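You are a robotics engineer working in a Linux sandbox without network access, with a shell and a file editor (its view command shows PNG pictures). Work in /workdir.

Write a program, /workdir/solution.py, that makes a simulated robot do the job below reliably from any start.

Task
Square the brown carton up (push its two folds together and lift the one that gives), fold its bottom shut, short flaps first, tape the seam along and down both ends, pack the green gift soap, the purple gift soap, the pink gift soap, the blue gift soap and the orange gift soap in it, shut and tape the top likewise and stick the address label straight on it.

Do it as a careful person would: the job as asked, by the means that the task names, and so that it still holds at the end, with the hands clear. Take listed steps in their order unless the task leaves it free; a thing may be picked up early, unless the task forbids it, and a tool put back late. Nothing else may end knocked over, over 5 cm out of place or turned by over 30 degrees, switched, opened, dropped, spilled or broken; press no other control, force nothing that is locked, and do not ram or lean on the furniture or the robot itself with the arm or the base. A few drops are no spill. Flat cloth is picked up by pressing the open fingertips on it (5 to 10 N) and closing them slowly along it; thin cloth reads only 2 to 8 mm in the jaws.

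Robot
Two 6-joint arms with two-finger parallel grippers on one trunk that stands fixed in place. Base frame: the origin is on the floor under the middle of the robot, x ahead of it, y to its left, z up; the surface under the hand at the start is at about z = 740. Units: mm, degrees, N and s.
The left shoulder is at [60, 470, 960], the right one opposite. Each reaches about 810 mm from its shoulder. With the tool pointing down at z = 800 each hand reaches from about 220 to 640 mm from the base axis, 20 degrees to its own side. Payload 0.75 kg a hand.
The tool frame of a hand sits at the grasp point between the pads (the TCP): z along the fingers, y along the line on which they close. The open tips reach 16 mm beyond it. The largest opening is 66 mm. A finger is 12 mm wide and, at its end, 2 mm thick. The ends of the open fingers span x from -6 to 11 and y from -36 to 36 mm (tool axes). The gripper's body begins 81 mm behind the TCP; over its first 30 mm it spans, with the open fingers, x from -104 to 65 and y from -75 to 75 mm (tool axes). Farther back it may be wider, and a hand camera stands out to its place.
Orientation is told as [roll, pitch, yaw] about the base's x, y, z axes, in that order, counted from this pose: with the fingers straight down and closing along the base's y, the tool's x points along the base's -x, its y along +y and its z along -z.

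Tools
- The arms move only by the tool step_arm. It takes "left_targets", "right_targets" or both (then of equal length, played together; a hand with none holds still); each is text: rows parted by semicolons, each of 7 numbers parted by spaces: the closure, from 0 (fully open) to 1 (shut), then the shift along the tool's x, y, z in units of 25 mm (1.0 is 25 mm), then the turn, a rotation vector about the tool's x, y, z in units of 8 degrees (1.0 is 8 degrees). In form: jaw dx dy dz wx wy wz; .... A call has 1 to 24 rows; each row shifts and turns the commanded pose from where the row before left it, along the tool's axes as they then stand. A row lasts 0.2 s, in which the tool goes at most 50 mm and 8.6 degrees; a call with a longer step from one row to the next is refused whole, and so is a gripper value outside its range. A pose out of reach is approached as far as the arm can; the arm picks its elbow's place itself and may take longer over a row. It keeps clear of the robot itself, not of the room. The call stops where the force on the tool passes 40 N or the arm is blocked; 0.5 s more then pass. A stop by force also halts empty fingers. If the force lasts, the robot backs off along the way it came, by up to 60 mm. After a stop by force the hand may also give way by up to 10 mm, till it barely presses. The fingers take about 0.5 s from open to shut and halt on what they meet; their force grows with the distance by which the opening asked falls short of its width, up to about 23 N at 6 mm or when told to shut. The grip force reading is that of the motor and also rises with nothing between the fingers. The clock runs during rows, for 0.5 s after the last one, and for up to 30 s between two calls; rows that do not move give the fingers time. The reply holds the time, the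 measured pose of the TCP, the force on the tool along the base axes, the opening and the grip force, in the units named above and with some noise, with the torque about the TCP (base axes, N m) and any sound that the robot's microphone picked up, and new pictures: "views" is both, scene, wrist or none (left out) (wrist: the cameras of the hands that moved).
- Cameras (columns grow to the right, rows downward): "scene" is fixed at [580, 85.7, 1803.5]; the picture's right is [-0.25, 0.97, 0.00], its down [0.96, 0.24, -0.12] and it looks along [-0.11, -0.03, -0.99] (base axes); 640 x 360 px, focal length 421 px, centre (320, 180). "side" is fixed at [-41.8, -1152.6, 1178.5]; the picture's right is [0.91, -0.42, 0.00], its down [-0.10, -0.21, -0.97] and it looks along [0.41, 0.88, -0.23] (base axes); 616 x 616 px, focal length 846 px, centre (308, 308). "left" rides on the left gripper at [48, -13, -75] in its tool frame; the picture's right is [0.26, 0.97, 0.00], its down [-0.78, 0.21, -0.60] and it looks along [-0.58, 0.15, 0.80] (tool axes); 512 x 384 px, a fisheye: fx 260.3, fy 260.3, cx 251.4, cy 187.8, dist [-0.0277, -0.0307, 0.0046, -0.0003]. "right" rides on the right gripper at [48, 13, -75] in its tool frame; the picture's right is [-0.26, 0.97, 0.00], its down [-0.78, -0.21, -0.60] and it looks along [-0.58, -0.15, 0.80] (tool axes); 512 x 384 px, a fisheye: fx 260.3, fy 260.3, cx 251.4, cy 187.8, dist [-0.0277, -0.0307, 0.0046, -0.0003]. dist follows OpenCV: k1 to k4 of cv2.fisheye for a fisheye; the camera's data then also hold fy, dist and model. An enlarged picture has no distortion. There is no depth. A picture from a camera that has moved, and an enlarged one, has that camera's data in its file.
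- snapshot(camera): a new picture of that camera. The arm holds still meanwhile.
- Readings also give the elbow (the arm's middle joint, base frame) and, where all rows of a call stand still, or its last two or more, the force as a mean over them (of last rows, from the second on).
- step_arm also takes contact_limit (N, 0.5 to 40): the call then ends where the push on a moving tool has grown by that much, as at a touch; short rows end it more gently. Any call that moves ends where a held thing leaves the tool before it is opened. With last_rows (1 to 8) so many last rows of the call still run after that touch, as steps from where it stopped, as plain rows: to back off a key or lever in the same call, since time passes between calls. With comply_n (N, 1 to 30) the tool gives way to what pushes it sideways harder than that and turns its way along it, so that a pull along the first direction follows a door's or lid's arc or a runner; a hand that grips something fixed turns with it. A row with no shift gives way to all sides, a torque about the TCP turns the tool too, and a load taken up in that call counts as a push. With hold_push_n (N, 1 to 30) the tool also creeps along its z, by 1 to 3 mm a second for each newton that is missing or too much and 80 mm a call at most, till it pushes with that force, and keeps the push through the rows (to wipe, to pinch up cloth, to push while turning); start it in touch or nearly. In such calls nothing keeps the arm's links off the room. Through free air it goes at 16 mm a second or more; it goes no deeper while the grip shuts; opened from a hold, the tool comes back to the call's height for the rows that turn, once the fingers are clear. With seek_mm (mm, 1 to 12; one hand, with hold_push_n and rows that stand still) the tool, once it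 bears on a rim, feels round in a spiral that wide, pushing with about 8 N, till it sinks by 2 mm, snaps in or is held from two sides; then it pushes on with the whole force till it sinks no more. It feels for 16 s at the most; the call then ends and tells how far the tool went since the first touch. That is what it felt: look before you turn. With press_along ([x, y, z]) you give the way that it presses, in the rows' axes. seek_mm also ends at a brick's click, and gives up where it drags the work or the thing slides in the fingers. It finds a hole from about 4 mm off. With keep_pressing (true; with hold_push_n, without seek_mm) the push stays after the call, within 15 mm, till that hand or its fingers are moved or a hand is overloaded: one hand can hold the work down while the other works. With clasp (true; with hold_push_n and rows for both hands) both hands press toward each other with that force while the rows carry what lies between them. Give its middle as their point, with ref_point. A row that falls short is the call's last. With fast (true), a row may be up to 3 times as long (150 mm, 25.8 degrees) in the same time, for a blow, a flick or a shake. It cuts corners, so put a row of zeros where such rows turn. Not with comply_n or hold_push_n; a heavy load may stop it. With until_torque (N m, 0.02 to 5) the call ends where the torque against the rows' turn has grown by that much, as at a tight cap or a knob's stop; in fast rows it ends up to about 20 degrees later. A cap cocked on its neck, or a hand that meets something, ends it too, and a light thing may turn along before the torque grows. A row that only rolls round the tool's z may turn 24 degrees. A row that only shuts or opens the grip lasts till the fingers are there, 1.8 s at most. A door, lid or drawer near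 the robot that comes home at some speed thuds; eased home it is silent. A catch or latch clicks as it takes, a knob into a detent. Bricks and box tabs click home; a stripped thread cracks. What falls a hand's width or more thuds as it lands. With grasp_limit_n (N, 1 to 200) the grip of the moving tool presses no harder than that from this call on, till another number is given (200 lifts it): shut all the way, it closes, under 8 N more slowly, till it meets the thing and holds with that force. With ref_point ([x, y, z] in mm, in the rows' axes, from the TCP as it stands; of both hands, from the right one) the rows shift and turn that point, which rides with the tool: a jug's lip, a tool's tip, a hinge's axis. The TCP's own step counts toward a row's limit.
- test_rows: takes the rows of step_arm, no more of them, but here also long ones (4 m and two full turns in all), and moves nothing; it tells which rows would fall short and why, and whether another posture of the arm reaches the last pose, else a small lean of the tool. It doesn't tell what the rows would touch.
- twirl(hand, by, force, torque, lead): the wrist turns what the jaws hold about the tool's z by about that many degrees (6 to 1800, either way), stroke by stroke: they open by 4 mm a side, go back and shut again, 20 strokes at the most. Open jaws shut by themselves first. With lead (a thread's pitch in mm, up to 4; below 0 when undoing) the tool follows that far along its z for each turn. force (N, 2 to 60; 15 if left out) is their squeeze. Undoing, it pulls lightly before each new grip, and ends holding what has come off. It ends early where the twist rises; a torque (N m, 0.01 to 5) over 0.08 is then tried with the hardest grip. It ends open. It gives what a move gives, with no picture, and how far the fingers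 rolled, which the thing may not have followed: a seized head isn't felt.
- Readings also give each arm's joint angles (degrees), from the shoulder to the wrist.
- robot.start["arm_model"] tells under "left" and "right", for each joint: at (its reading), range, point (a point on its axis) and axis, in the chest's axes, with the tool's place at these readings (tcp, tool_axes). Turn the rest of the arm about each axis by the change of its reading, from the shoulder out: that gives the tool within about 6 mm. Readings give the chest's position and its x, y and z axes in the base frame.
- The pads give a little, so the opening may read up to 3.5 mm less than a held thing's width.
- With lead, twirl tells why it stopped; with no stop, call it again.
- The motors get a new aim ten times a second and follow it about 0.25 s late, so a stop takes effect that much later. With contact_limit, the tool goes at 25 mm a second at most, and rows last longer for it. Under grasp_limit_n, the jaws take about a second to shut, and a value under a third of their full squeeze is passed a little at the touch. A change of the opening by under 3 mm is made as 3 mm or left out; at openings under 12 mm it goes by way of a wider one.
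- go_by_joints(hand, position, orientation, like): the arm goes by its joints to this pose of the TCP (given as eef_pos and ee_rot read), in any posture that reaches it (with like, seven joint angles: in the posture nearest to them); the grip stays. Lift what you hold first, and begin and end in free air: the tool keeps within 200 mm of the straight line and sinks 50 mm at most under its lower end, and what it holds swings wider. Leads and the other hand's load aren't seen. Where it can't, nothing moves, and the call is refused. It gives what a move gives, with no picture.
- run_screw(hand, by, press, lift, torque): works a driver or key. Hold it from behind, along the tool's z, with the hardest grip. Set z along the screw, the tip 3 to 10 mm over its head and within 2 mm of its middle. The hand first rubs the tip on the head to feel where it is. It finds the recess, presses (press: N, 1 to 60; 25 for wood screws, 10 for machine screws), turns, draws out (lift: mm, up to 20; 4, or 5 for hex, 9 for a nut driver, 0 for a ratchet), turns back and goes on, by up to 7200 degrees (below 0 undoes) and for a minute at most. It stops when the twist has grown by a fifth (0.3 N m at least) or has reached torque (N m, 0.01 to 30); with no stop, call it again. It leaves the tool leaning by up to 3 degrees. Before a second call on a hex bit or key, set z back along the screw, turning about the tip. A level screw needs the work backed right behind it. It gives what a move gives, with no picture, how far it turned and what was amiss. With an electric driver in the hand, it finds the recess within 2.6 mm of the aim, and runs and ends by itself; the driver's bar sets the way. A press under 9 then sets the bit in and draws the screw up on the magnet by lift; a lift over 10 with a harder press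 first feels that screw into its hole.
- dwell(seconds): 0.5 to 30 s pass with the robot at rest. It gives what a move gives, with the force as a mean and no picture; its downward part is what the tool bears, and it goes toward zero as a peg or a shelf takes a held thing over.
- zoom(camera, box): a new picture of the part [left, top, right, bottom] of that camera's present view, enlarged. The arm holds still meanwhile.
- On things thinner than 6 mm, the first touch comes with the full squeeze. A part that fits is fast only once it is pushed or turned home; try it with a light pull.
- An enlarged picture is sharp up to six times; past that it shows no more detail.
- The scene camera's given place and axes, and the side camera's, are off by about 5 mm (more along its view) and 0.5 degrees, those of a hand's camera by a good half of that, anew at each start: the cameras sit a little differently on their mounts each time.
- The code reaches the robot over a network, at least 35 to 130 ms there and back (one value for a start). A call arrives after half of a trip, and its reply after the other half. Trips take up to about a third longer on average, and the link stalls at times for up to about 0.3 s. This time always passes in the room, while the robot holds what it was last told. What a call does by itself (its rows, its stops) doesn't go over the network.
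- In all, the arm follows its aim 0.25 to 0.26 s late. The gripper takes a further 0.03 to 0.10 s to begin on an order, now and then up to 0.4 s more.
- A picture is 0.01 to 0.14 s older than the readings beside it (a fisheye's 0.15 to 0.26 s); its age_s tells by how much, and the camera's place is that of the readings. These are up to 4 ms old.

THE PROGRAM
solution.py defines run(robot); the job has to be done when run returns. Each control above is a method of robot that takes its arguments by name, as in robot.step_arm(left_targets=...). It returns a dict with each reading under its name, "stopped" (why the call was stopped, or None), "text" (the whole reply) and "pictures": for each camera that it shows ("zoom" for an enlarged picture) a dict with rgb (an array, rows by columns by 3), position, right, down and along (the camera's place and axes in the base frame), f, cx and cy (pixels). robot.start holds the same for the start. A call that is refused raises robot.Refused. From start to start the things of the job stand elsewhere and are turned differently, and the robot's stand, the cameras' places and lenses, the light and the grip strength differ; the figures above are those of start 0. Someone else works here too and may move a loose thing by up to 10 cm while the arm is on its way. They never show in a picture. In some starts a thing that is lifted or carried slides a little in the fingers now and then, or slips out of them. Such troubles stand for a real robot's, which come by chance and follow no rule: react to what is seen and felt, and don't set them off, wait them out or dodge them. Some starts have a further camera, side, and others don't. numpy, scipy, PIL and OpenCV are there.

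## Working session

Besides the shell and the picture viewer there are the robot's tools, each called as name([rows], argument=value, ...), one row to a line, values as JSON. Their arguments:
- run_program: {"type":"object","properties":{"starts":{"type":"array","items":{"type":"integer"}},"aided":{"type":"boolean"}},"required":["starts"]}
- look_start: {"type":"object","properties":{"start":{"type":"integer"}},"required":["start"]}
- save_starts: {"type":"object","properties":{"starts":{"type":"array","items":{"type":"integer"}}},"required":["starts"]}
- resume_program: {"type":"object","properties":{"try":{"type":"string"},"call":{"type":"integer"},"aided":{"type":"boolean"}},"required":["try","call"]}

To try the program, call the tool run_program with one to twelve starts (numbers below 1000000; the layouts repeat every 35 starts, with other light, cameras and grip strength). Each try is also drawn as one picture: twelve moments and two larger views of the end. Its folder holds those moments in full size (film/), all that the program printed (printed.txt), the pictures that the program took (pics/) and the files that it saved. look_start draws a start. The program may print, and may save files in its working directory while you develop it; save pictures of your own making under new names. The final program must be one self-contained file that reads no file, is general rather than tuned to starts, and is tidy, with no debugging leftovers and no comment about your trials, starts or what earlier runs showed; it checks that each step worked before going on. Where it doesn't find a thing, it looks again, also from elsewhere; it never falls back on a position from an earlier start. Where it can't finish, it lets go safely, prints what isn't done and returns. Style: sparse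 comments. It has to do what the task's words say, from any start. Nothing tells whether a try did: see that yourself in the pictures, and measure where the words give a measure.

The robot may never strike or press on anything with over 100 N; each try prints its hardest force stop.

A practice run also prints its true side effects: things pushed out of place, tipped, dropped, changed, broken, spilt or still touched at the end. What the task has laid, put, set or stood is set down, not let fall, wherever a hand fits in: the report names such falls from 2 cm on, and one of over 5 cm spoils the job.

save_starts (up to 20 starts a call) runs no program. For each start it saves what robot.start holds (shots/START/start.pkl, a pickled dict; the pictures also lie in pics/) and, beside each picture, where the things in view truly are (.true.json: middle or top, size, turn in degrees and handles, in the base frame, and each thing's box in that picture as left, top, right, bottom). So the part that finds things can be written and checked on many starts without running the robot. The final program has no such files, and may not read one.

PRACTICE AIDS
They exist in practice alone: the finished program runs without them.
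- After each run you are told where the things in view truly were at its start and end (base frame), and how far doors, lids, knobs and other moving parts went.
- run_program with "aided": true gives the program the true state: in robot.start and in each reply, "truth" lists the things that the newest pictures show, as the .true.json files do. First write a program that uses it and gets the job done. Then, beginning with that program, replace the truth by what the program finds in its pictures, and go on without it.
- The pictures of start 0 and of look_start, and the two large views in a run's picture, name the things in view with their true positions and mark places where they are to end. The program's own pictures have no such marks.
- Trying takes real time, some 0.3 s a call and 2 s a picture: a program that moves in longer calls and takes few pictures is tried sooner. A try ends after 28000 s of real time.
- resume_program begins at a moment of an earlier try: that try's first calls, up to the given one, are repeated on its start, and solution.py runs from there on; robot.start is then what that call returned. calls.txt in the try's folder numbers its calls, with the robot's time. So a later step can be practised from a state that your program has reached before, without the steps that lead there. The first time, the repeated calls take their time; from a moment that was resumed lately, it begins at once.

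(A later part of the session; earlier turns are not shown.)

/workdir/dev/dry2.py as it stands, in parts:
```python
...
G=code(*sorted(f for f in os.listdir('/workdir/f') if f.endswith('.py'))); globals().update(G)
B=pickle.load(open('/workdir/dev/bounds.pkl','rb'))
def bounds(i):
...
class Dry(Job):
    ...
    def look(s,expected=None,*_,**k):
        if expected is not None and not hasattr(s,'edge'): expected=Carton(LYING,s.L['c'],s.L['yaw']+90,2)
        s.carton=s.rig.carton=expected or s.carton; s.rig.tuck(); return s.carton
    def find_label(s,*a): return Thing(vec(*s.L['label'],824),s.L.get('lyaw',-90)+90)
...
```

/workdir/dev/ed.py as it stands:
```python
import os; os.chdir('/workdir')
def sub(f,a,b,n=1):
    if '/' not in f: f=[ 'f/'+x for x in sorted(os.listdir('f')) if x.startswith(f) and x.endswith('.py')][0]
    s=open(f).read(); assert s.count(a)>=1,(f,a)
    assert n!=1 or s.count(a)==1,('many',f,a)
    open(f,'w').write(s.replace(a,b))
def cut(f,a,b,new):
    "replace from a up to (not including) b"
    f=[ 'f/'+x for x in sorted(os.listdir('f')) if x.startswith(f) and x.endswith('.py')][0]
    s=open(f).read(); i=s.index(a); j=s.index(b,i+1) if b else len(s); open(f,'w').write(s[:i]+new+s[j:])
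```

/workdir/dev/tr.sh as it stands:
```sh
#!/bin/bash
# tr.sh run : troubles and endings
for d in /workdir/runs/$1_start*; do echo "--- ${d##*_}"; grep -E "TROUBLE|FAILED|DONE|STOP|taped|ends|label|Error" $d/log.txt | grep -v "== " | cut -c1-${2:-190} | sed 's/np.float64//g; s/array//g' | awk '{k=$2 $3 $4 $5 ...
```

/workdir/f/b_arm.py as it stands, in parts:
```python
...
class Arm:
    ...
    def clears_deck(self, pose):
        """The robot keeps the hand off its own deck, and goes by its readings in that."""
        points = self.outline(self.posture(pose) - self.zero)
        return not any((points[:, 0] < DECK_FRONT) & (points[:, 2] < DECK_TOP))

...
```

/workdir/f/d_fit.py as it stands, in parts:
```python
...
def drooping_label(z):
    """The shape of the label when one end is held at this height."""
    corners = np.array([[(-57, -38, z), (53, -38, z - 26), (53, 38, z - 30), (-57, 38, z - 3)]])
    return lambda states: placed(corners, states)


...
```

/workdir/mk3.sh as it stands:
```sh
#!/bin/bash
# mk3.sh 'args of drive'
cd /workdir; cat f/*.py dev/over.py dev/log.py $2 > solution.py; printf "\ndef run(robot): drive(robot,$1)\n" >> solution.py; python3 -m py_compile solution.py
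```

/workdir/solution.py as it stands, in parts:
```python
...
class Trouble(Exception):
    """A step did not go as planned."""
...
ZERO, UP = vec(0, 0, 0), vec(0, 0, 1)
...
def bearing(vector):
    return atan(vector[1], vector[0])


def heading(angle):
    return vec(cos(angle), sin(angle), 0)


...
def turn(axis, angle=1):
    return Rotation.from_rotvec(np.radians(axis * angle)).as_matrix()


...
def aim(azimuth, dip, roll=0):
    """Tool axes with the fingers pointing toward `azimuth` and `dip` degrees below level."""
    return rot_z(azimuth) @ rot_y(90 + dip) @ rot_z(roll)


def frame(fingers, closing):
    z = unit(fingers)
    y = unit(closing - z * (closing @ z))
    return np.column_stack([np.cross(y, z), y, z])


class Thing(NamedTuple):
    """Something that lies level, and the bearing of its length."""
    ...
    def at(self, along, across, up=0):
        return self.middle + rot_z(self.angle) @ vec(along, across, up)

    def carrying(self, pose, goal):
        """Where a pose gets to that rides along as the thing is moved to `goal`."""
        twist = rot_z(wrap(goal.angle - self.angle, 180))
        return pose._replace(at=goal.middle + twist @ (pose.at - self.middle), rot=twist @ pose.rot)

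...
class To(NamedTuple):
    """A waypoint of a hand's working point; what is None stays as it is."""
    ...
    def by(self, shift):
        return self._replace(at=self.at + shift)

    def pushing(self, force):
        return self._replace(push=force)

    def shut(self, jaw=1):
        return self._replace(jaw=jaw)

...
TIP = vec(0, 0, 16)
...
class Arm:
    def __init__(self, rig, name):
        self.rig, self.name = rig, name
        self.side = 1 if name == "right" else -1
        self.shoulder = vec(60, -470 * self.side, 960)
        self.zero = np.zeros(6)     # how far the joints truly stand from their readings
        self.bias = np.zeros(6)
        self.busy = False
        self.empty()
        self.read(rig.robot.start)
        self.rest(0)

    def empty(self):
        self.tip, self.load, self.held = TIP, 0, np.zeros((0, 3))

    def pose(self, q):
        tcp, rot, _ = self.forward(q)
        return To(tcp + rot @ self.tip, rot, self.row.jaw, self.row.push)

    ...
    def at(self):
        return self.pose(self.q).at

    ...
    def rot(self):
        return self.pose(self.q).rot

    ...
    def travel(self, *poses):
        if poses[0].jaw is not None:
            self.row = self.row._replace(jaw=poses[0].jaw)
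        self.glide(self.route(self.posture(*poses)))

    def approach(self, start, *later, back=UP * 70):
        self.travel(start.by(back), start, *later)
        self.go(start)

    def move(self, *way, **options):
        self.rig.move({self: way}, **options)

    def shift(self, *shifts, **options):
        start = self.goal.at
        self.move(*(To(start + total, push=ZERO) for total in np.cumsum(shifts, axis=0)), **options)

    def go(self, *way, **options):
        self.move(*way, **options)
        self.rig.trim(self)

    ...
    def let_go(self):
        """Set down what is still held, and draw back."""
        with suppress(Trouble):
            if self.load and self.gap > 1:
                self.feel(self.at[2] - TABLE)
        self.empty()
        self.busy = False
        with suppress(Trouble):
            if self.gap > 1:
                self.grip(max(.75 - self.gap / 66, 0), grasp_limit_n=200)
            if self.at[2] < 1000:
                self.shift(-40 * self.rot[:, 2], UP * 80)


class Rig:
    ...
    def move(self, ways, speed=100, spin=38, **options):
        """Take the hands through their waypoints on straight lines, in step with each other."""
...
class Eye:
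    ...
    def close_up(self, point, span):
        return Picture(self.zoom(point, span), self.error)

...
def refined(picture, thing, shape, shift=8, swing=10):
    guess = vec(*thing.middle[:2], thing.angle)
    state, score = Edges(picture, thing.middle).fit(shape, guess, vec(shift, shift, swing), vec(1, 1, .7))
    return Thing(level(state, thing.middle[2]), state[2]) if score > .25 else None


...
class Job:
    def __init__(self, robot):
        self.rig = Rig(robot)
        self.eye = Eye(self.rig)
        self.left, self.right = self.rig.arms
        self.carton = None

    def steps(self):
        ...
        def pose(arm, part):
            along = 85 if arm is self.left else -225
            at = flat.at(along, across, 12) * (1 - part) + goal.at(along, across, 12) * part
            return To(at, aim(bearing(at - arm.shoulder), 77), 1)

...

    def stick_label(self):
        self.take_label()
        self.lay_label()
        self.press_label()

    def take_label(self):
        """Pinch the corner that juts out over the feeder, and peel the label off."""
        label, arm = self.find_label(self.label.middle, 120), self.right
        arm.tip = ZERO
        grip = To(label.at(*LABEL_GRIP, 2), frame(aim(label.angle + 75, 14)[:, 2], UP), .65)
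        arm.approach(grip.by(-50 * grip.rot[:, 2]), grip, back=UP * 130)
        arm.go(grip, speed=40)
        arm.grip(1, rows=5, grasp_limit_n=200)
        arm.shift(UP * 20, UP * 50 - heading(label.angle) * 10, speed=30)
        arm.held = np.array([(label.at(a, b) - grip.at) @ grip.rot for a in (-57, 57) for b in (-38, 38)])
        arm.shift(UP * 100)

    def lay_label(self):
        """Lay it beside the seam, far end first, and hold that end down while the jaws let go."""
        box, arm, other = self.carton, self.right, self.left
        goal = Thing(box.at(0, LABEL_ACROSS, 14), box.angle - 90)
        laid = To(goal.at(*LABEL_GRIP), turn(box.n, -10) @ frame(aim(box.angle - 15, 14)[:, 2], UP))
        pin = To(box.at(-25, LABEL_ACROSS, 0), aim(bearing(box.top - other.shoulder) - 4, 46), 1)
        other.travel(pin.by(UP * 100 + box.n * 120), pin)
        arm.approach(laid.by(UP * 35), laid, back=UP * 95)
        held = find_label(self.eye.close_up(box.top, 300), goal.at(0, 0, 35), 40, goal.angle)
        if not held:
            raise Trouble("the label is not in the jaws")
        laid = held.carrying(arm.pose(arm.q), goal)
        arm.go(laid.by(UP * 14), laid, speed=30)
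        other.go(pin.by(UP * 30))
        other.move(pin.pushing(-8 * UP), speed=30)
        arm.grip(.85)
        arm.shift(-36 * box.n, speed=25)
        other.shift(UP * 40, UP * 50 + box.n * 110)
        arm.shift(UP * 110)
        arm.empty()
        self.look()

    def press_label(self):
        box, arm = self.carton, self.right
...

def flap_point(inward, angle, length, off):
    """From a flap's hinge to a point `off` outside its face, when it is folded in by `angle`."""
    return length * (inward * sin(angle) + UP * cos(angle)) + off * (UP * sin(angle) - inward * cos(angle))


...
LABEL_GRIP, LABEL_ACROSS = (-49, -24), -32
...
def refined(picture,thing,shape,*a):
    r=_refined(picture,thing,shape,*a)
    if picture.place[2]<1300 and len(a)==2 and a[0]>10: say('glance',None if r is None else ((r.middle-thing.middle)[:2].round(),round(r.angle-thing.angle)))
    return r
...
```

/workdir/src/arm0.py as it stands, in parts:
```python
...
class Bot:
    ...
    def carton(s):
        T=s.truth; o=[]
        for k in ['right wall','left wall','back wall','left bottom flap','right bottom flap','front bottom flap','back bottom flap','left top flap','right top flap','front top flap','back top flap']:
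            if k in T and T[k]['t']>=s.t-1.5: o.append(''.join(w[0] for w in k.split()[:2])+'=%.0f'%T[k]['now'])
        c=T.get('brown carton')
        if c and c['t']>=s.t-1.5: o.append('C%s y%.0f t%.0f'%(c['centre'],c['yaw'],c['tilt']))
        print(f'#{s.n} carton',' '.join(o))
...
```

View /workdir/v/a.png

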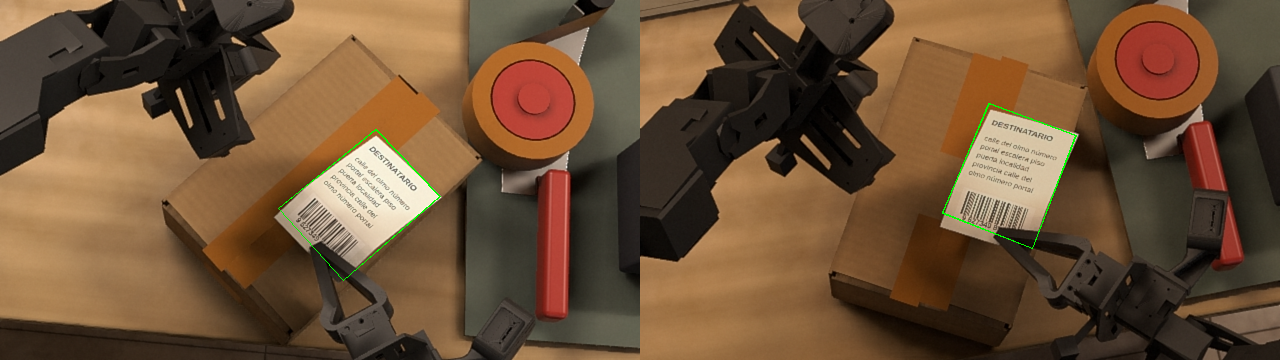

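```bash
cd /workdir && cat > /tmp/e.py <<'E'
import sys; sys.path.insert(0,'/workdir/dev')
from ed import *
cut('h','    def stick_label(self):','def flap_point','''    def stick_label(self):
        untouched = self.pinch is None
        if untouched or not self.label_at(self.label_place()):
            if untouched or self.label_at(self.label):
                self.take_label()
            self.lay_label()
        self.press_label()

    def label_place(self, up=1):
        return Thing(self.carton.at(0, LABEL_ACROSS, up), self.carton.angle - 90)

    def label_at(self, place):
        return find_label(self.eye.close_up(place.middle, 260), place.middle, 70, place.angle)

    def take_label(self):
        """Pinch the corner that juts out over the feeder, and peel the label off."""
        label, arm = self.find_label(self.label.middle, 120), self.right
        arm.empty()
        arm.tip = ZERO
        for azimuth in range(75, 100, 5):
            grip = To(label.at(*LABEL_GRIP, 2), frame(aim(label.angle + azimuth, 14)[:, 2], UP), .65)
            if arm.clears_deck(grip.by(-50 * grip.rot[:, 2])):
                break
        arm.approach(grip.by(-50 * grip.rot[:, 2]), grip, back=UP * 130)
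        arm.go(grip, speed=40)
        arm.grip(1, rows=5, grasp_limit_n=200)
        self.label, self.pinch = label, grip.shut()
        arm.held = np.array([(label.at(a, b) - grip.at) @ grip.rot for a in (-57, 57) for b in (-38, 38)])
        arm.shift(UP * 20, UP * 50 - heading(label.angle) * 10, speed=30)
        arm.shift(UP * 100)

    def lay_label(self):
        """Lay it beside the seam, far end first, and hold that end down while the jaws let go."""
        box, arm, other, above = self.carton, self.right, self.left, self.label_place(47)
        arm.tip = ZERO
        hover = self.label.carrying(self.pinch, above)
        hover = hover._replace(rot=turn(box.n, -10) @ hover.rot)
        pin = To(box.at(-25, LABEL_ACROSS, 0), aim(bearing(box.top - other.shoulder) - 4, 46), 1)
        other.travel(pin.by(UP * 100 + box.n * 120), pin)
        arm.approach(hover, hover.by(-UP * 35), back=UP * 95)
        held = refined(self.eye.close_up(box.top, 300), above, drooping_label(hover.at[2]), 20, 15)
        if not held:
            raise Trouble("the label is not in the jaws")
        laid = held.carrying(arm.pose(arm.q), self.label_place(12))
        arm.go(laid.by(UP * 20), laid, speed=30)
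        other.go(pin.by(UP * 30))
        other.move(pin.pushing(-8 * UP), speed=30)
        arm.grip(.85)
        arm.shift(-36 * box.n, speed=25)
        arm.grip(1)
        other.shift(UP * 40, UP * 50 + box.n * 110)
        arm.shift(UP * 110)
        self.look()
        if not self.label_at(self.label_place()):
            raise Trouble("the label has not stayed on the carton")

    def press_label(self):
        box, arm, place = self.carton, self.right, self.label_place()
        arm.empty()
        label = self.find_label(place.middle, 70, place.angle)
        dabs = [To(label.at(along, across), aim(box.angle, 72), 1) for along, across in (
            (0, 0), (0, 26), (-44, 26), (-44, 0), (-44, -24), (0, -24), (44, -24), (44, 0), (44, 26))]
        arm.approach(dabs[0].by(UP * 15), *dabs, back=UP * 90)
        for dab in dabs:
            arm.move(dab.by(UP * 10), dab.pushing(-7 * UP), To(), dab.by(UP * 10).pushing(ZERO), speed=50)
        arm.shift(UP * 90)
        self.look()
        if abs(self.find_label(label.middle, 70, label.angle).angle - self.label_place().angle) > 8:
            raise Trouble("the label is askew")


''')
sub('g','        self.carton = None\n','        self.carton = self.pinch = None\n')
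sub('b','''        self.empty()
        self.busy = False
        with suppress(Trouble):
            if self.gap > 1:
''','''        self.tip, self.load, self.busy = TIP, 0, False
        with suppress(Trouble):
            if self.gap > 1 and not len(self.held):
''')
sub('b','"""Set down what is still held, and draw back."""','"""Set down what is still held, except the sticky label, and draw back."""')
E
python3 /tmp/e.py; grep -n STEPS dev/*.py | head -3; cd dev; python3 dry2.py 20 29 32 7 | cut -c1-250; cd ..; echo 'TRIES=1' > dev/one.py; ./mk3.sh "last=5" dev/one.py; tail -3 solution.py
```

```text
dev/dry2.py:50:        for step in STEPS: step(j) if callable(step) else getattr(j,step)()
dev/dry_extra.py:1:STEPS=[lambda j:[s() for n,s in j.steps()]]
20 t961  | | near lift_fold15 fold_short_26 splay10 hold_short_23 fold_top25 lay_label8 
29 t982 pin.l:deck-6 run_tape.r:card5 take_label.r:deck-4 lay_label.r:deck-12 | | near lift_fold1 fold_short_25 splay10 hold_short_23 fold_top25 lay_label11 
32 t973 run_tape.r:card-30 take_label.r:deck-3 lay_label.r:deck-10 | | near lift_fold5 fold_short_21 splay10 hold_short_23 fold_top25 lay_label12 
7 t943  | | near lift_fold16 fold_short_21 splay11 hold_short_23 fold_top25 lay_label10 
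TRIES=1

def run(robot): drive(robot,last=5)
```

run_program(starts=[55,64,67,42,68,61], aided=true)

```text
start 55: the program ran to its end; ended at 519 s after 292 calls; force stops 0; side effects: none; picture: runs/113_start55/film.png
truly, at the start (base frame, mm): brown carton middle [478.0, 73.0, 742.0], turned -85.0 degrees; green gift soap middle [615.0, 306.0, 764.0], turned 100.0 degrees; brown carton inside top [438.0, 70.0, 818.0], turned -85.0 degrees; purple gift soap middle [602.0, 415.0, 764.0], turned 93.0 degrees; pink gift soap middle [531.0, 296.0, 764.0], turned 95.0 degrees; blue gift soap middle [518.0, 405.0, 764.0], turned 102.0 degrees; orange gift soap middle [440.0, 340.0, 764.0], turned 99.0 degrees; address label middle [371.0, -438.0, 824.0], turned -89.0 degrees; brown carton back bottom flap middle [408.0, -83.0, 751.0], turned to 0.0 degrees (shut 90.0, open 0.0); brown carton front bottom flap middle [394.0, 66.0, 742.0], turned to 0.0 degrees (shut 90.0, open 0.0); brown carton left bottom flap middle [395.0, 101.0, 748.0], turned to 0.0 degrees (shut 90.0, open 0.0); brown carton back wall middle [491.0, -76.0, 751.0], turned to 178.0 degrees (shut 90.0, open 0.0); brown carton left wall middle [474.0, 108.0, 748.0], turned to 2.0 degrees (shut 90.0, open 0.0); brown carton back top flap middle [575.0, -68.0, 751.0], turned to 0.0 degrees (shut 90.0, open 0.0); brown carton front top flap middle [561.0, 81.0, 742.0], turned to 0.0 degrees (shut 90.0, open 0.0); brown carton left top flap middle [554.0, 116.0, 748.0], turned to 0.0 degrees (shut 90.0, open 0.0)
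truly, at the end (base frame, mm): brown carton middle [325.0, -136.0, 861.0], turned -46.0 degrees; green gift soap middle [615.0, 306.0, 764.0], turned 100.0 degrees; brown carton inside top [380.0, -83.0, 901.0], turned -46.0 degrees; purple gift soap middle [602.0, 415.0, 764.0], turned 93.0 degrees; pink gift soap middle [531.0, 296.0, 764.0], turned 95.0 degrees; blue gift soap middle [518.0, 405.0, 764.0], turned 102.0 degrees; orange gift soap middle [440.0, 340.0, 764.0], turned 99.0 degrees; address label middle [372.0, -438.0, 824.0], turned -89.0 degrees
truly, parts that move: brown carton back bottom flap turns from 90 (shut) to 0 (open) degrees: 0 at the start, -1.8 to 90.4 on the way, 90.3 at the end; brown carton front bottom flap turns from 90 (shut) to 0 (open) degrees: 0 at the start, -5.5 to 90.3 on the way, 90.3 at the end; brown carton left bottom flap turns from 90 (shut) to 0 (open) degrees: 0 at the start, 0 to 144.8 on the way, 90.1 at the end; brown carton back wall turns from 90 (shut) to 0 (open) degrees: 178 at the start, 45 to 178 on the way, 91.9 at the end; brown carton left wall turns from 90 (shut) to 0 (open) degrees: 2 at the start, 2 to 135 on the way, 88.1 at the end; brown carton back top flap turns from 90 (shut) to 0 (open) degrees: 0 at the start, 0 to 2.2 on the way, 1.7 at the end; brown carton front top flap turns from 90 (shut) to 0 (open) degrees: 0 at the start, 0 to 7.9 on the way, 0.9 at the end; brown carton left top flap turns from 90 (shut) to 0 (open) degrees: 0 at the start, 0 to 0 on the way, 0 at the end

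start 64: the program ran to its end; ended at 217 s after 105 calls; force stops 0; side effects: none; picture: runs/113_start64/film.png
truly, at the start (base frame, mm): brown carton middle [423.0, -14.0, 742.0], turned -90.0 degrees; green gift soap middle [287.0, 333.0, 764.0], turned -88.0 degrees; brown carton inside top [384.0, -14.0, 818.0], turned -90.0 degrees; purple gift soap middle [285.0, 223.0, 764.0], turned -95.0 degrees; pink gift soap middle [372.0, 331.0, 764.0], turned -93.0 degrees; blue gift soap middle [370.0, 221.0, 764.0], turned -86.0 degrees; orange gift soap middle [456.0, 275.0, 764.0], turned -89.0 degrees; address label middle [318.0, -480.0, 824.0], turned -91.0 degrees; brown carton front bottom flap middle [339.0, -14.0, 742.0], turned to 0.0 degrees (shut 90.0, open 0.0); brown carton left bottom flap middle [343.0, 21.0, 748.0], turned to 0.0 degrees (shut 90.0, open 0.0); brown carton back bottom flap middle [340.0, -164.0, 751.0], turned to 0.0 degrees (shut 90.0, open 0.0); brown carton left wall middle [423.0, 21.0, 748.0], turned to 2.0 degrees (shut 90.0, open 0.0); brown carton back wall middle [424.0, -164.0, 751.0], turned to 178.0 degrees (shut 90.0, open 0.0); brown carton left top flap middle [503.0, 21.0, 748.0], turned to 0.0 degrees (shut 90.0, open 0.0); brown carton front top flap middle [507.0, -14.0, 742.0], turned to 0.0 degrees (shut 90.0, open 0.0); brown carton back top flap middle [507.0, -164.0, 751.0], turned to 0.0 degrees (shut 90.0, open 0.0)
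truly, at the end (base frame, mm): brown carton middle [430.0, 18.0, 742.0], turned -84.0 degrees; green gift soap middle [287.0, 333.0, 764.0], turned -88.0 degrees; brown carton inside top [391.0, 14.0, 819.0], turned -84.0 degrees; purple gift soap middle [285.0, 223.0, 764.0], turned -95.0 degrees; pink gift soap middle [372.0, 331.0, 764.0], turned -93.0 degrees; blue gift soap middle [370.0, 221.0, 764.0], turned -86.0 degrees; orange gift soap middle [456.0, 275.0, 764.0], turned -89.0 degrees; address label middle [318.0, -480.0, 824.0], turned -91.0 degrees; label feeder middle [344.0, -480.0, 786.0], turned -91.0 degrees
truly, parts that move: brown carton front bottom flap turns from 90 (shut) to 0 (open) degrees: 0 at the start, 0 to 0 on the way, -0 at the end; brown carton left bottom flap turns from 90 (shut) to 0 (open) degrees: 0 at the start, 0 to 0.5 on the way, 0.4 at the end; brown carton back bottom flap turns from 90 (shut) to 0 (open) degrees: 0 at the start, -0.3 to 0 on the way, -0.3 at the end; brown carton left wall turns from 90 (shut) to 0 (open) degrees: 2 at the start, 2 to 2 on the way, 2 at the end; brown carton back wall turns from 90 (shut) to 0 (open) degrees: 178 at the start, 178 to 178 on the way, 178 at the end; brown carton left top flap turns from 90 (shut) to 0 (open) degrees: 0 at the start, 0 to 0 on the way, 0 at the end; brown carton front top flap turns from 90 (shut) to 0 (open) degrees: 0 at the start, 0 to 0.2 on the way, 0.2 at the end; brown carton back top flap turns from 90 (shut) to 0 (open) degrees: 0 at the start, 0 to 0 on the way, 0 at the end

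start 67: the program ran to its end; ended at 174 s after 98 calls; force stops 1, the hardest at 45 N; side effects: none; picture: runs/113_start67/film.png
truly, at the start (base frame, mm): brown carton middle [394.0, 62.0, 742.0], turned -86.0 degrees; green gift soap middle [302.0, 261.0, 764.0], turned -6.0 degrees; brown carton inside top [354.0, 59.0, 818.0], turned -86.0 degrees; purple gift soap middle [410.0, 245.0, 764.0], turned -13.0 degrees; pink gift soap middle [314.0, 345.0, 764.0], turned -11.0 degrees; blue gift soap middle [423.0, 329.0, 764.0], turned -4.0 degrees; orange gift soap middle [382.0, 421.0, 764.0], turned -7.0 degrees; address label middle [319.0, -400.0, 824.0], turned -91.0 degrees; brown carton front bottom flap middle [310.0, 56.0, 742.0], turned to 0.0 degrees (shut 90.0, open 0.0); brown carton left bottom flap middle [311.0, 91.0, 748.0], turned to 0.0 degrees (shut 90.0, open 0.0); brown carton back bottom flap middle [322.0, -94.0, 751.0], turned to 0.0 degrees (shut 90.0, open 0.0); brown carton left wall middle [391.0, 97.0, 748.0], turned to 2.0 degrees (shut 90.0, open 0.0); brown carton back wall middle [405.0, -87.0, 751.0], turned to 178.0 degrees (shut 90.0, open 0.0); brown carton left top flap middle [471.0, 103.0, 748.0], turned to 0.0 degrees (shut 90.0, open 0.0); brown carton front top flap middle [477.0, 69.0, 742.0], turned to 0.0 degrees (shut 90.0, open 0.0); brown carton back top flap middle [489.0, -81.0, 751.0], turned to -0.0 degrees (shut 90.0, open 0.0)
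truly, at the end (base frame, mm): brown carton middle [447.0, 73.0, 742.0], turned -98.0 degrees; green gift soap middle [302.0, 261.0, 764.0], turned -6.0 degrees; brown carton inside top [408.0, 79.0, 819.0], turned -98.0 degrees; purple gift soap middle [410.0, 245.0, 764.0], turned -13.0 degrees; pink gift soap middle [314.0, 345.0, 764.0], turned -11.0 degrees; blue gift soap middle [423.0, 329.0, 764.0], turned -4.0 degrees; orange gift soap middle [382.0, 421.0, 764.0], turned -7.0 degrees; address label middle [319.0, -400.0, 824.0], turned -91.0 degrees; brown carton front bottom flap middle [364.0, 84.0, 742.0], turned to -0.0 degrees (shut 90.0, open 0.0); brown carton left bottom flap middle [372.0, 119.0, 748.0], turned to -0.1 degrees (shut 90.0, open 0.0); brown carton back bottom flap middle [344.0, -64.0, 751.0], turned to 0.0 degrees (shut 90.0, open 0.0); brown carton left wall middle [452.0, 108.0, 748.0], turned to 2.0 degrees (shut 90.0, open 0.0); brown carton right bottom flap middle [343.0, -99.0, 744.0], turned to 0.0 degrees (shut 90.0, open 0.0); red tape gun middle [410.0, -275.0, 778.0], turned -1.0 degrees; brown carton back wall middle [427.0, -75.0, 751.0], turned to 178.0 degrees (shut 90.0, open 0.0); tape board middle [400.0, -335.0, 744.0], turned -91.0 degrees
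truly, parts that move: brown carton front bottom flap turns from 90 (shut) to 0 (open) degrees: 0 at the start, 0 to 0.1 on the way, -0 at the end; brown carton left bottom flap turns from 90 (shut) to 0 (open) degrees: 0 at the start, -0.1 to 0.5 on the way, -0.1 at the end; brown carton back bottom flap turns from 90 (shut) to 0 (open) degrees: 0 at the start, 0 to 0 on the way, 0 at the end; brown carton left wall turns from 90 (shut) to 0 (open) degrees: 2 at the start, 2 to 2 on the way, 2 at the end; brown carton back wall turns from 90 (shut) to 0 (open) degrees: 178 at the start, 178 to 178 on the way, 178 at the end; brown carton left top flap turns from 90 (shut) to 0 (open) degrees: 0 at the start, 0 to 0 on the way, 0 at the end; brown carton front top flap turns from 90 (shut) to 0 (open) degrees: 0 at the start, 0 to 0 on the way, 0 at the end; brown carton back top flap turns from 90 (shut) to 0 (open) degrees: -0 at the start, -1.4 to -0 on the way, -1.3 at the end

start 42: the program ran to its end; ended at 894 s after 573 calls; force stops 0; side effects: none; picture: runs/113_start42/film.png
truly, at the start (base frame, mm): brown carton middle [411.0, 112.0, 742.0], turned -91.0 degrees; green gift soap middle [371.0, 313.0, 764.0], turned -2.0 degrees; brown carton inside top [371.0, 113.0, 818.0], turned -91.0 degrees; purple gift soap middle [481.0, 304.0, 764.0], turned -9.0 degrees; pink gift soap middle [378.0, 398.0, 764.0], turned -7.0 degrees; blue gift soap middle [488.0, 388.0, 764.0], turned 0.0 degrees; orange gift soap middle [441.0, 478.0, 764.0], turned -3.0 degrees; address label middle [374.0, -345.0, 824.0], turned -90.0 degrees; brown carton back bottom flap middle [324.0, -36.0, 751.0], turned to 0.0 degrees (shut 90.0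, open 0.0); brown carton front bottom flap middle [327.0, 114.0, 742.0], turned to 0.0 degrees (shut 90.0, open 0.0); brown carton right bottom flap middle [327.0, -72.0, 744.0], turned to -0.0 degrees (shut 90.0, open 0.0); brown carton left bottom flap middle [332.0, 149.0, 748.0], turned to 0.0 degrees (shut 90.0, open 0.0); brown carton back wall middle [408.0, -38.0, 751.0], turned to 178.0 degrees (shut 90.0, open 0.0); soap board middle [433.0, 393.0, 744.0], turned -5.0 degrees; brown carton left wall middle [412.0, 147.0, 748.0], turned to 2.0 degrees (shut 90.0, open 0.0); brown carton back top flap middle [492.0, -40.0, 751.0], turned to 0.0 degrees (shut 90.0, open 0.0)
truly, at the end (base frame, mm): brown carton middle [337.0, -57.0, 861.0], turned -36.0 degrees; green gift soap middle [371.0, 313.0, 764.0], turned -2.0 degrees; brown carton inside top [382.0, 5.0, 901.0], turned -36.0 degrees; purple gift soap middle [481.0, 311.0, 764.0], turned -3.0 degrees; pink gift soap middle [378.0, 398.0, 764.0], turned -7.0 degrees; blue gift soap middle [488.0, 388.0, 764.0], turned 0.0 degrees; orange gift soap middle [441.0, 478.0, 764.0], turned -3.0 degrees; address label middle [374.0, -345.0, 824.0], turned -90.0 degrees
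truly, parts that move: brown carton back bottom flap turns from 90 (shut) to 0 (open) degrees: 0 at the start, -2.5 to 90.4 on the way, 90.4 at the end; brown carton front bottom flap turns from 90 (shut) to 0 (open) degrees: 0 at the start, -7.9 to 90.4 on the way, 90 at the end; brown carton right bottom flap turns from 90 (shut) to 0 (open) degrees: -0 at the start, -0 to 154.6 on the way, 92.4 at the end; brown carton left bottom flap turns from 90 (shut) to 0 (open) degrees: 0 at the start, 0 to 147.4 on the way, 90.6 at the end; brown carton back wall turns from 90 (shut) to 0 (open) degrees: 178 at the start, 45 to 178 on the way, 92.2 at the end; brown carton left wall turns from 90 (shut) to 0 (open) degrees: 2 at the start, 2 to 135 on the way, 87.8 at the end; brown carton back top flap turns from 90 (shut) to 0 (open) degrees: 0 at the start, -0.9 to 1.6 on the way, 1.3 at the end; brown carton left top flap turns from 90 (shut) to 0 (open) degrees: 0 at the start, 0 to 1.3 on the way, 1.2 at the end

start 68: the program ran to its end; ended at 790 s after 474 calls; force stops 2, the hardest at 40 N; side effects: tape gun is still touched; picture: runs/113_start68/film.png
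truly, at the start (base frame, mm): brown carton middle [475.0, 168.0, 742.0], turned -76.0 degrees; green gift soap middle [423.0, 378.0, 764.0], turned -2.0 degrees; brown carton inside top [436.0, 159.0, 818.0], turned -76.0 degrees; purple gift soap middle [532.0, 369.0, 764.0], turned -9.0 degrees; pink gift soap middle [429.0, 462.0, 764.0], turned -7.0 degrees; blue gift soap middle [539.0, 454.0, 764.0], turned 0.0 degrees; orange gift soap middle [491.0, 543.0, 764.0], turned -3.0 degrees; address label middle [416.0, -311.0, 824.0], turned -90.0 degrees; brown carton back bottom flap middle [430.0, 2.0, 751.0], turned to 0.0 degrees (shut 90.0, open 0.0); brown carton front bottom flap middle [393.0, 148.0, 742.0], turned to 0.0 degrees (shut 90.0, open 0.0); brown carton back wall middle [511.0, 23.0, 751.0], turned to 178.0 degrees (shut 90.0, open 0.0); brown carton left bottom flap middle [389.0, 183.0, 748.0], turned to 0.0 degrees (shut 90.0, open 0.0); brown carton left wall middle [466.0, 202.0, 748.0], turned to 2.0 degrees (shut 90.0, open 0.0); brown carton back top flap middle [592.0, 43.0, 751.0], turned to 0.0 degrees (shut 90.0, open 0.0); red tape gun middle [504.0, -185.0, 778.0], turned 0.0 degrees; brown carton front top flap middle [556.0, 188.0, 742.0], turned to 0.0 degrees (shut 90.0, open 0.0)
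truly, at the end (base frame, mm): brown carton middle [327.0, 71.0, 861.0], turned -19.0 degrees; green gift soap middle [423.0, 378.0, 764.0], turned -2.0 degrees; brown carton inside top [353.0, 143.0, 901.0], turned -19.0 degrees; purple gift soap middle [532.0, 370.0, 764.0], turned -8.0 degrees; pink gift soap middle [429.0, 462.0, 764.0], turned -7.0 degrees; blue gift soap middle [539.0, 454.0, 764.0], turned 0.0 degrees; orange gift soap middle [491.0, 543.0, 764.0], turned -3.0 degrees; address label middle [416.0, -311.0, 824.0], turned -90.0 degrees; brown carton back bottom flap middle [361.0, 181.0, 907.0], turned to 90.3 degrees (shut 90.0, open 0.0); brown carton left bottom flap middle [281.0, 170.0, 903.0], turned to 90.0 degrees (shut 90.0, open 0.0); brown carton back wall middle [373.0, 217.0, 861.0], turned to 88.1 degrees (shut 90.0, open 0.0); brown carton front bottom flap middle [340.0, 107.0, 907.0], turned to 90.2 degrees (shut 90.0, open 0.0); brown carton right bottom flap middle [419.0, 118.0, 903.0], turned to 90.3 degrees (shut 90.0, open 0.0); brown carton left wall middle [245.0, 181.0, 861.0], turned to 91.9 degrees (shut 90.0, open 0.0); red tape gun middle [79.0, 153.0, 860.0], turned 22.0 degrees; brown carton right wall middle [456.0, 107.0, 861.0], turned to 91.9 degrees (shut 90.0, open 0.0)
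truly, parts that move: brown carton back bottom flap turns from 90 (shut) to 0 (open) degrees: 0 at the start, -2.1 to 90.3 on the way, 90.3 at the end; brown carton front bottom flap turns from 90 (shut) to 0 (open) degrees: 0 at the start, -3 to 90.3 on the way, 90.2 at the end; brown carton back wall turns from 90 (shut) to 0 (open) degrees: 178 at the start, 45 to 178 on the way, 88.1 at the end; brown carton left bottom flap turns from 90 (shut) to 0 (open) degrees: 0 at the start, 0 to 149.3 on the way, 90 at the end; brown carton left wall turns from 90 (shut) to 0 (open) degrees: 2 at the start, 2 to 135 on the way, 91.9 at the end; brown carton back top flap turns from 90 (shut) to 0 (open) degrees: 0 at the start, 0 to 2.9 on the way, 0.8 at the end; brown carton front top flap turns from 90 (shut) to 0 (open) degrees: 0 at the start, 0 to 7.4 on the way, 0.6 at the end; brown carton left top flap turns from 90 (shut) to 0 (open) degrees: 0 at the start, 0 to 2.4 on the way, 1.1 at the end

start 61: the program ran to its end; ended at 470 s after 264 calls; force stops 0; side effects: none; picture: runs/113_start61/film.png
truly, at the start (base frame, mm): brown carton middle [401.0, 159.0, 742.0], turned -66.0 degrees; green gift soap middle [507.0, 360.0, 764.0], turned 73.0 degrees; brown carton inside top [364.0, 143.0, 818.0], turned -66.0 degrees; purple gift soap middle [545.0, 463.0, 764.0], turned 66.0 degrees; pink gift soap middle [427.0, 389.0, 764.0], turned 68.0 degrees; blue gift soap middle [465.0, 493.0, 764.0], turned 75.0 degrees; orange gift soap middle [366.0, 470.0, 764.0], turned 72.0 degrees; address label middle [365.0, -337.0, 824.0], turned -89.0 degrees; brown carton back bottom flap middle [385.0, -12.0, 751.0], turned to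 0.0 degrees (shut 90.0, open 0.0); brown carton right bottom flap middle [403.0, -42.0, 744.0], turned to -0.0 degrees (shut 90.0, open 0.0); brown carton back wall middle [461.0, 22.0, 751.0], turned to 178.0 degrees (shut 90.0, open 0.0); brown carton right wall middle [476.0, -10.0, 744.0], turned to 2.0 degrees (shut 90.0, open 0.0); brown carton front bottom flap middle [324.0, 125.0, 742.0], turned to 0.0 degrees (shut 90.0, open 0.0); brown carton left bottom flap middle [313.0, 159.0, 748.0], turned to 0.0 degrees (shut 90.0, open 0.0); brown carton back top flap middle [538.0, 56.0, 751.0], turned to 0.0 degrees (shut 90.0, open 0.0); brown carton left wall middle [386.0, 191.0, 748.0], turned to 2.0 degrees (shut 90.0, open 0.0)
truly, at the end (base frame, mm): brown carton middle [331.0, -61.0, 861.0], turned -37.0 degrees; green gift soap middle [507.0, 360.0, 764.0], turned 73.0 degrees; brown carton inside top [377.0, 0.0, 901.0], turned -37.0 degrees; purple gift soap middle [545.0, 463.0, 764.0], turned 66.0 degrees; pink gift soap middle [427.0, 389.0, 764.0], turned 68.0 degrees; blue gift soap middle [465.0, 493.0, 764.0], turned 75.0 degrees; orange gift soap middle [366.0, 470.0, 764.0], turned 72.0 degrees; address label middle [365.0, -337.0, 824.0], turned -89.0 degrees; brown carton left bottom flap middle [320.0, 43.0, 902.0], turned to 92.1 degrees (shut 90.0, open 0.0); brown carton left wall middle [290.0, 67.0, 861.0], turned to 88.2 degrees (shut 90.0, open 0.0); brown carton front bottom flap middle [354.0, -30.0, 907.0], turned to 90.3 degrees (shut 90.0, open 0.0); brown carton back bottom flap middle [404.0, 28.0, 907.0], turned to 90.3 degrees (shut 90.0, open 0.0); brown carton back wall middle [427.0, 59.0, 861.0], turned to 91.8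 degrees (shut 90.0, open 0.0); brown carton right bottom flap middle [438.0, -45.0, 903.0], turned to 90.0 degrees (shut 90.0, open 0.0); brown carton right wall middle [468.0, -69.0, 861.0], turned to 88.2 degrees (shut 90.0, open 0.0); brown carton left top flap middle [290.0, 67.0, 782.0], turned to 0.0 degrees (shut 90.0, open 0.0)
truly, parts that move: brown carton back bottom flap turns from 90 (shut) to 0 (open) degrees: 0 at the start, -1.7 to 90.3 on the way, 90.3 at the end; brown carton right bottom flap turns from 90 (shut) to 0 (open) degrees: -0 at the start, -0 to 147.2 on the way, 90 at the end; brown carton back wall turns from 90 (shut) to 0 (open) degrees: 178 at the start, 45 to 178 on the way, 91.8 at the end; brown carton right wall turns from 90 (shut) to 0 (open) degrees: 2 at the start, 2 to 135 on the way, 88.2 at the end; brown carton front bottom flap turns from 90 (shut) to 0 (open) degrees: 0 at the start, -4.8 to 90.3 on the way, 90.3 at the end; brown carton left bottom flap turns from 90 (shut) to 0 (open) degrees: 0 at the start, 0 to 154.3 on the way, 92.1 at the end; brown carton back top flap turns from 90 (shut) to 0 (open) degrees: 0 at the start, 0 to 0.7 on the way, 0.7 at the end; brown carton left wall turns from 90 (shut) to 0 (open) degrees: 2 at the start, 2 to 135 on the way, 88.2 at the end
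```

```bash
cd /workdir; dev/tr.sh 113; for s in 64 67; do echo; grep -v "== " runs/113_start$s/log.txt | cut -c1-170 | tail -12; done
```

```text
--- start42
#43 label (([-9., 78.]), (0.3))
#305 ends {-1}
#429 ends {-1}
#568 TROUBLE the tape does not cover the seam and its ends ['tape:1229'] l[ 318.  582. 1165.] gap0.0 r[ 214. -715. 1154.] gap36.0
#571 FAILED Trouble('the tape does not cover the seam and its ends') ['attempt:975', 'told:1778', 'tape:1229']
--- start55
#43 label (([-18., -12.]), (1.6))
#280 ends {1, -1}
#292 taped 1.00
#292 DONE t516 real611
--- start61
#43 label (([-25.,  85.]), (1.2))
#243 STOP stopped in row 22 (right hand): the arm was blocked; the commanded pose is now the measured one
#257 TROUBLE stopped in row 22 (right hand): the arm was blocked; the commanded pose is now the measured one ['tape:1223', 'run_tape:1802', 'run_tape:1320', 'move:1732'] l[ 281.   71. 1035.]
#262 FAILED Trouble('stopped in row 22 (right hand): the arm was blocked; the commanded pose is now the measured one') ['attempt:975', 'told:1778', 'tape:1223', 'run_tape:1802', 'run_tape:13
--- start64
#42 label (([-66., -55.]), (-0.9))
#100 TROUBLE the carton is not square ['square:1066'] l[ 141.  741. 1157.] gap0.0 r[ 301. -616. 1150.] gap65.9
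#103 FAILED Trouble('the carton is not square') ['attempt:975', 'told:1778', 'square:1066']
--- start67
#43 label (([-69.,  15.]), (-0.9))
#91 STOP stopped in row 1 (right hand): the force on the tool passed its limit at 45 N (the readings are from after the stop); the commande
#91 TROUBLE stopped in row 1 (right hand): the force on the tool passed its limit at 45 N (the readings are from after the stop); the commanded pose is now the me ['square:1064', 'lift_fold:
#96 FAILED Trouble('stopped in row 1 (right hand): the force on the tool passed its limit at 45 N (the readings are from after the stop); the commanded pose is now the measured one') ['attem
--- start68
#43 label (([ 26., 111.]), (0.2))
#342 ends set()
#462 STOP stopped in row 7 (right hand): the force on the tool passed its limit at 40 N (the readings are from after the stop); the commande
#463 STOP stopped in row 3 (right hand): the force on the tool passed its limit at 40 N (the readings are from after the stop); the commande
#463 TROUBLE stopped in row 3 (right hand): the force on the tool passed its limit at 40 N (the readings are from after the stop); the commanded pose is now the me ['tape:1225', 'g:1754', 'p
#472 FAILED Trouble('stopped in row 3 (right hand): the force on the tool passed its limit at 40 N (the readings are from after the stop); the commanded pose is now the measured one') ['atte

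#44 look lying [425  -8   1   2   0   0   0   0] moved [  5 -21   1]  w? b[? ? ? ?] t[? ? ? ?]
#46 zero [-1.2 -0.1  0.1  1.2  1.4  0.8] [ 0.2 -0.1 -0.   1.  -1.4  2.6] bounds 212 -278 185 Thing(middle=array([574. , -82.7, 740. ]), angle=np.float64(8.0)) n 9
#64 look lying [435  22   7   2   0   0   0   0] moved [ 4  1 -1] true-est [-2.3 -6.  -1.1] w? b[? 0 0 0] t[? 0 ? 0]
#72 felt left [339.2 -14.6 758.5]
#78 end pin lz751
#79 look lying [434  23   7   2   0   0   0   0] moved [0 0 0] true-est [-2.2 -6.1 -1.1] w? b[? 0 0 0] t[? 0 -0 0]
#86 felt right [ 378.2 -251.7  746.7]
#100 look lying [432  24   7   2   0   0   0   0] moved [-2  2  0] true-est [-2.8 -5.8 -0.5] w? b[? 0 -0 -0] t[? 0 0 0]
#100 TROUBLE the carton is not square ['square:1066'] l[ 141.  741. 1157.] gap0.0 r[ 301. -616. 1150.] gap65.9
#102 w? b[? ? ? ?] t[? ? ? ?]
#103 FAILED Trouble('the carton is not square') ['attempt:975', 'told:1778', 'square:1066']
#105 w? b[? ? ? ?] t[? ? ? ?]

#45 look lying [394  59   5   2   0   0   0   0] moved [-26  -1   5]  w? b[? ? ? ?] t[? ? ? ?]
#47 zero [ 0.2 -0.3 -0.1  0.4 -0.1 -4.9] [ 1.3  0.1 -0.1 -4.   0.1  2.6] bounds 208 -209 208 Thing(middle=array([556. , -15.9, 740. ]), angle=np.float64(-8.0)) n 9
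#65 look lying [443  74  -8   2   0   0   0   0] moved [ 3 -2  0] true-est [-0.1  4.1 -1.1] w? b[? 0 0 0] t[? 0 ? -1]
#75 felt left [342.7  63.8 755. ]
#80 end pin lz747
#81 look lying [446  70  -7   2   0   0   0   0] moved [ 4 -3  0] true-est [ 0.4  4.1 -1.1] w? b[? -0 -0 0] t[? 0 0 -1]
#91 STOP stopped in row 1 (right hand): the force on the tool passed its limit at 45 N (the readings are from after the stop); the commande
#91 TROUBLE stopped in row 1 (right hand): the force on the tool passed its limit at 45 N (the readings are from after the stop); the commanded pose is now the me ['squar
#93 w? b[? -0 -0 0] t[? ? ? -1]
#94 NOTE left hand out of reach, approached as far as the arm can: row 2 (row 2: the arm would meet the robot's body; short by 4.0 mm and 0.0 degrees)
#96 FAILED Trouble('stopped in row 1 (right hand): the force on the tool passed its limit at 45 N (the readings are from after the stop); the commanded pose is now the me
#98 w? b[? -0 -0 0] t[? ? 0 -1]
```

```bash
cd /workdir && cat > dev/tl.sh <<'E'
#!/bin/bash
# tl.sh run start from-step [lines] : compact log
grep -A${4:-400} "== $3 " /workdir/runs/$1_start$2/log.txt | sed 's/np.float64//g; s/array//g; s/\. / /g; s/\.\]/]/g; s/\[ */[/g; s/  */ /g; s/gun goal/G/; s/NOTE heard://; s/ lean / /; s/ swing / /; s/ read / /; s/out of reach, approached as far as the arm can//' | cut -c1-150
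E
chmod +x dev/tl.sh; dev/tl.sh 113 55 5; dev/tl.sh 113 61 5
```

```text
#187 == 5 tape the bottom t366 real368
#199 followed 6 l at [92 -1 8] lag [0 1 -3] push [0 1 -8]
#200 end hold_shut lz913
#205 glance (([3., -3]), 0)
#215 gap 23.2 lag [-1.1 -1.9 -0.1]
#218 gap 21.8 lag [1.2 -1.6 2.8]
#219 end take_gun lz913 rz886
#222 G [-140 0 -42] [-142 -0 -46] F0 true [-144 6 -46] tool [-6 -1 3] tilt -51 1 0
#226 G [-140 0 -42] [-140 2 -44] F0 true [-143 10 -47] tool [-6 -4 5] tilt -51 1 -3
#228 G [-120 0 -42] [-123 2 -41] F4 true [-126 7 -43] tool [-4 -4 3] tilt -50 2 -2
#229  rip
#230 G [-123 0 -42] [-123 1 -39] F4 true [-126 8 -41] tool [-5 -4 4] tilt -51 3 -1
#232 G [-123 0 -42] [-123 1 -39] F4 true [-126 8 -41] tool [-5 -3 4] tilt -51 3 -1
#233  rip, rip
#234 G [-123 -0 2] [-122 1 3] F4 true [-126 5 -1] tool [-3 -5 2] tilt -50 3 -1
#235  rip
#236 G [-100 -0 24] [-97 2 23] F0 true [-101 10 21] tool [-6 -4 5] tilt -26 1 -2
#238 G [-96 0 11] [-103 -2 11] F5 true [-102 4 14] tool [-6 2 3] tilt -24 0 -3
#240 G [-96 0 11] [-103 -3 11] F5 true [-104 4 13] tool [-7 -0 4] tilt -23 0 -3
#242 G [-96 0 11] [-103 -3 11] F5 true [-104 4 13] tool [-7 -0 4] tilt -23 0 -3
#243  rip, rip, rip
#244 G [30 0 11] [20 -0 10] F5 true [23 5 14] tool [-6 3 1] tilt -19 0 -2
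#245  rip
#252 G [30 0 13] [33 -0 11] F4 true [35 3 14] tool [-4 2 -0] tilt -2 0 1
#254 G [30 0 11] [41 -0 10] F5 true [43 3 14] tool [-5 1 -1] tilt 15 0 -0
#256 G [30 0 10] [42 2 10] F5 true [44 4 14] tool [-5 1 -2] tilt 16 -0 -1
#258 G [30 -0 10] [42 2 10] F5 true [43 4 13] tool [-4 -0 -1] tilt 16 -0 -1
#259  rip, rip, rip
#261 G [138 -0 14] [143 1 11] F0 true [145 2 15] tool [-4 -2 -2] tilt 41 4 3
#263 G [140 -0 -14] [146 1 -18] F0 true [148 2 -13] tool [-4 -2 -2] tilt 52 4 6
#264  rip
#265 G [120 0 -14] [124 3 -15] F4 true [131 4 -15] tool [-5 4 -2] tilt 52 4 4
#267 G [124 -0 -14] [123 6 -11] F4 true [130 9 -11] tool [-7 4 -2] tilt 52 5 4
#269 G [123 -0 -14] [123 6 -11] F4 true [130 8 -12] tool [-6 5 -2] tilt 52 5 3
#270  rip
#271 G [123 -0 -56] [123 6 -54] F4 true [131 8 -55] tool [-6 6 -3] tilt 52 4 2
#273 G [123 0 -56] [121 7 -53] F4 true [128 9 -51] tool [-5 4 -3] tilt 42 2 -2
#274  snap
#275 G [123 0 -56] [123 6 -52] F4 true [131 9 -51] tool [-5 6 -3] tilt 37 2 -2
#277 G [153 0 -56] [157 3 -57] F0 true [165 6 -56] tool [-6 5 -2] tilt 35 2 -1
#279 G [153 0 74] [158 3 74] F0 true [166 5 75] tool [-5 6 -2] tilt 32 9 5
#280 ends {1, -1}
#286 gap 22.2 lag [-0.2 -2 -0.3]
#289 end put_gun
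#291 look on its [380 -81 44 87 90 90 90 90] moved [-3 4 0] true-est [2 -3.6 -1 ] -2 w? b[? 90 90 90] t[? ? 1 ?]
#292 taped 1.00
#292 DONE t516 real611
#185 == 5 tape the bottom t356 real361
#195 followed 5 l at [90 -1 9] lag [2 1 -4] push [1 1 -5]
#196 end hold_shut lz916
#202 glance (([3., 5]), 0)
#214 gap 22.9 lag [-1.2 0.7 -0.8]
#217 gap 21.8 lag [0.9 3.3 4.3]
#218 end take_gun lz916 rz886
#221 G [-140 5 -42] [-142 4 -45] F0 true [-146 7 -48] tool [-2 -6 1] tilt -51 19 -2
#225 G [-140 5 -42] [-140 5 -44] F0 true [-145 9 -46] tool [-4 -5 1] tilt -52 19 -3
#226  rip
#227 G [-120 5 -42] [-122 7 -41] F4 true [-127 8 -45] tool [-1 -6 -1] tilt -52 19 -1
#229 G [-122 5 -42] [-122 5 -41] F4 true [-127 11 -43] tool [-5 -6 2] tilt -52 19 -3
#231 G [-122 5 -42] [-122 5 -41] F4 true [-127 11 -43] tool [-5 -6 3] tilt -52 19 -3
#232  rip, rip
#233 G [-122 -5 2] [-121 -6 -1] F4 true [-126 -3 -4] tool [-3 -7 0] tilt -52 19 -1
#236 G [-100 -0 24] [-99 0 25] F0 true [-104 0 25] tool [-2 -4 -0] tilt -25 4 -14
#237  rip
#238 G [-96 0 11] [-120 -10 4] F5 true [-126 -7 4] tool [-4 -5 1] tilt -19 4 -13
#240 G [-96 -0 4] [-122 -13 -16] F5 true [-127 -7 -14] tool [-6 -3 3] tilt -19 3 -14
#242 G [-96 -0 -2] [-122 -13 -21] F5 true [-127 -7 -19] tool [-7 -2 3] tilt -19 3 -14
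#243  rip
#243 STOP stopped in row 22 (right hand): the arm was blocked; the commanded pose is now the measured one
#244  snap
#245 G [-97 -17 145] [-91 -14 157] F0 true [-94 -11 158] tool [-2 -3 2] tilt -4 11 -12
#254 gap 22.1 lag [0.3 -3.3 -1.2]
#257 end put_gun
#257 TROUBLE stopped in row 22 (right hand): the arm was blocked; the commanded pose is now the measured one ['tape:1223', 'run_tape:1802', 'run_tape:
#259 w88 b[90 92 90 90] t[-0 ? 2 ?]
#262 FAILED Trouble('stopped in row 22 (right hand): the arm was blocked; the commanded pose is now the measured one') ['attempt:975', 'told:1778', 't
#264 w88 b[90 92 90 90] t[? 0 ? ?]
```

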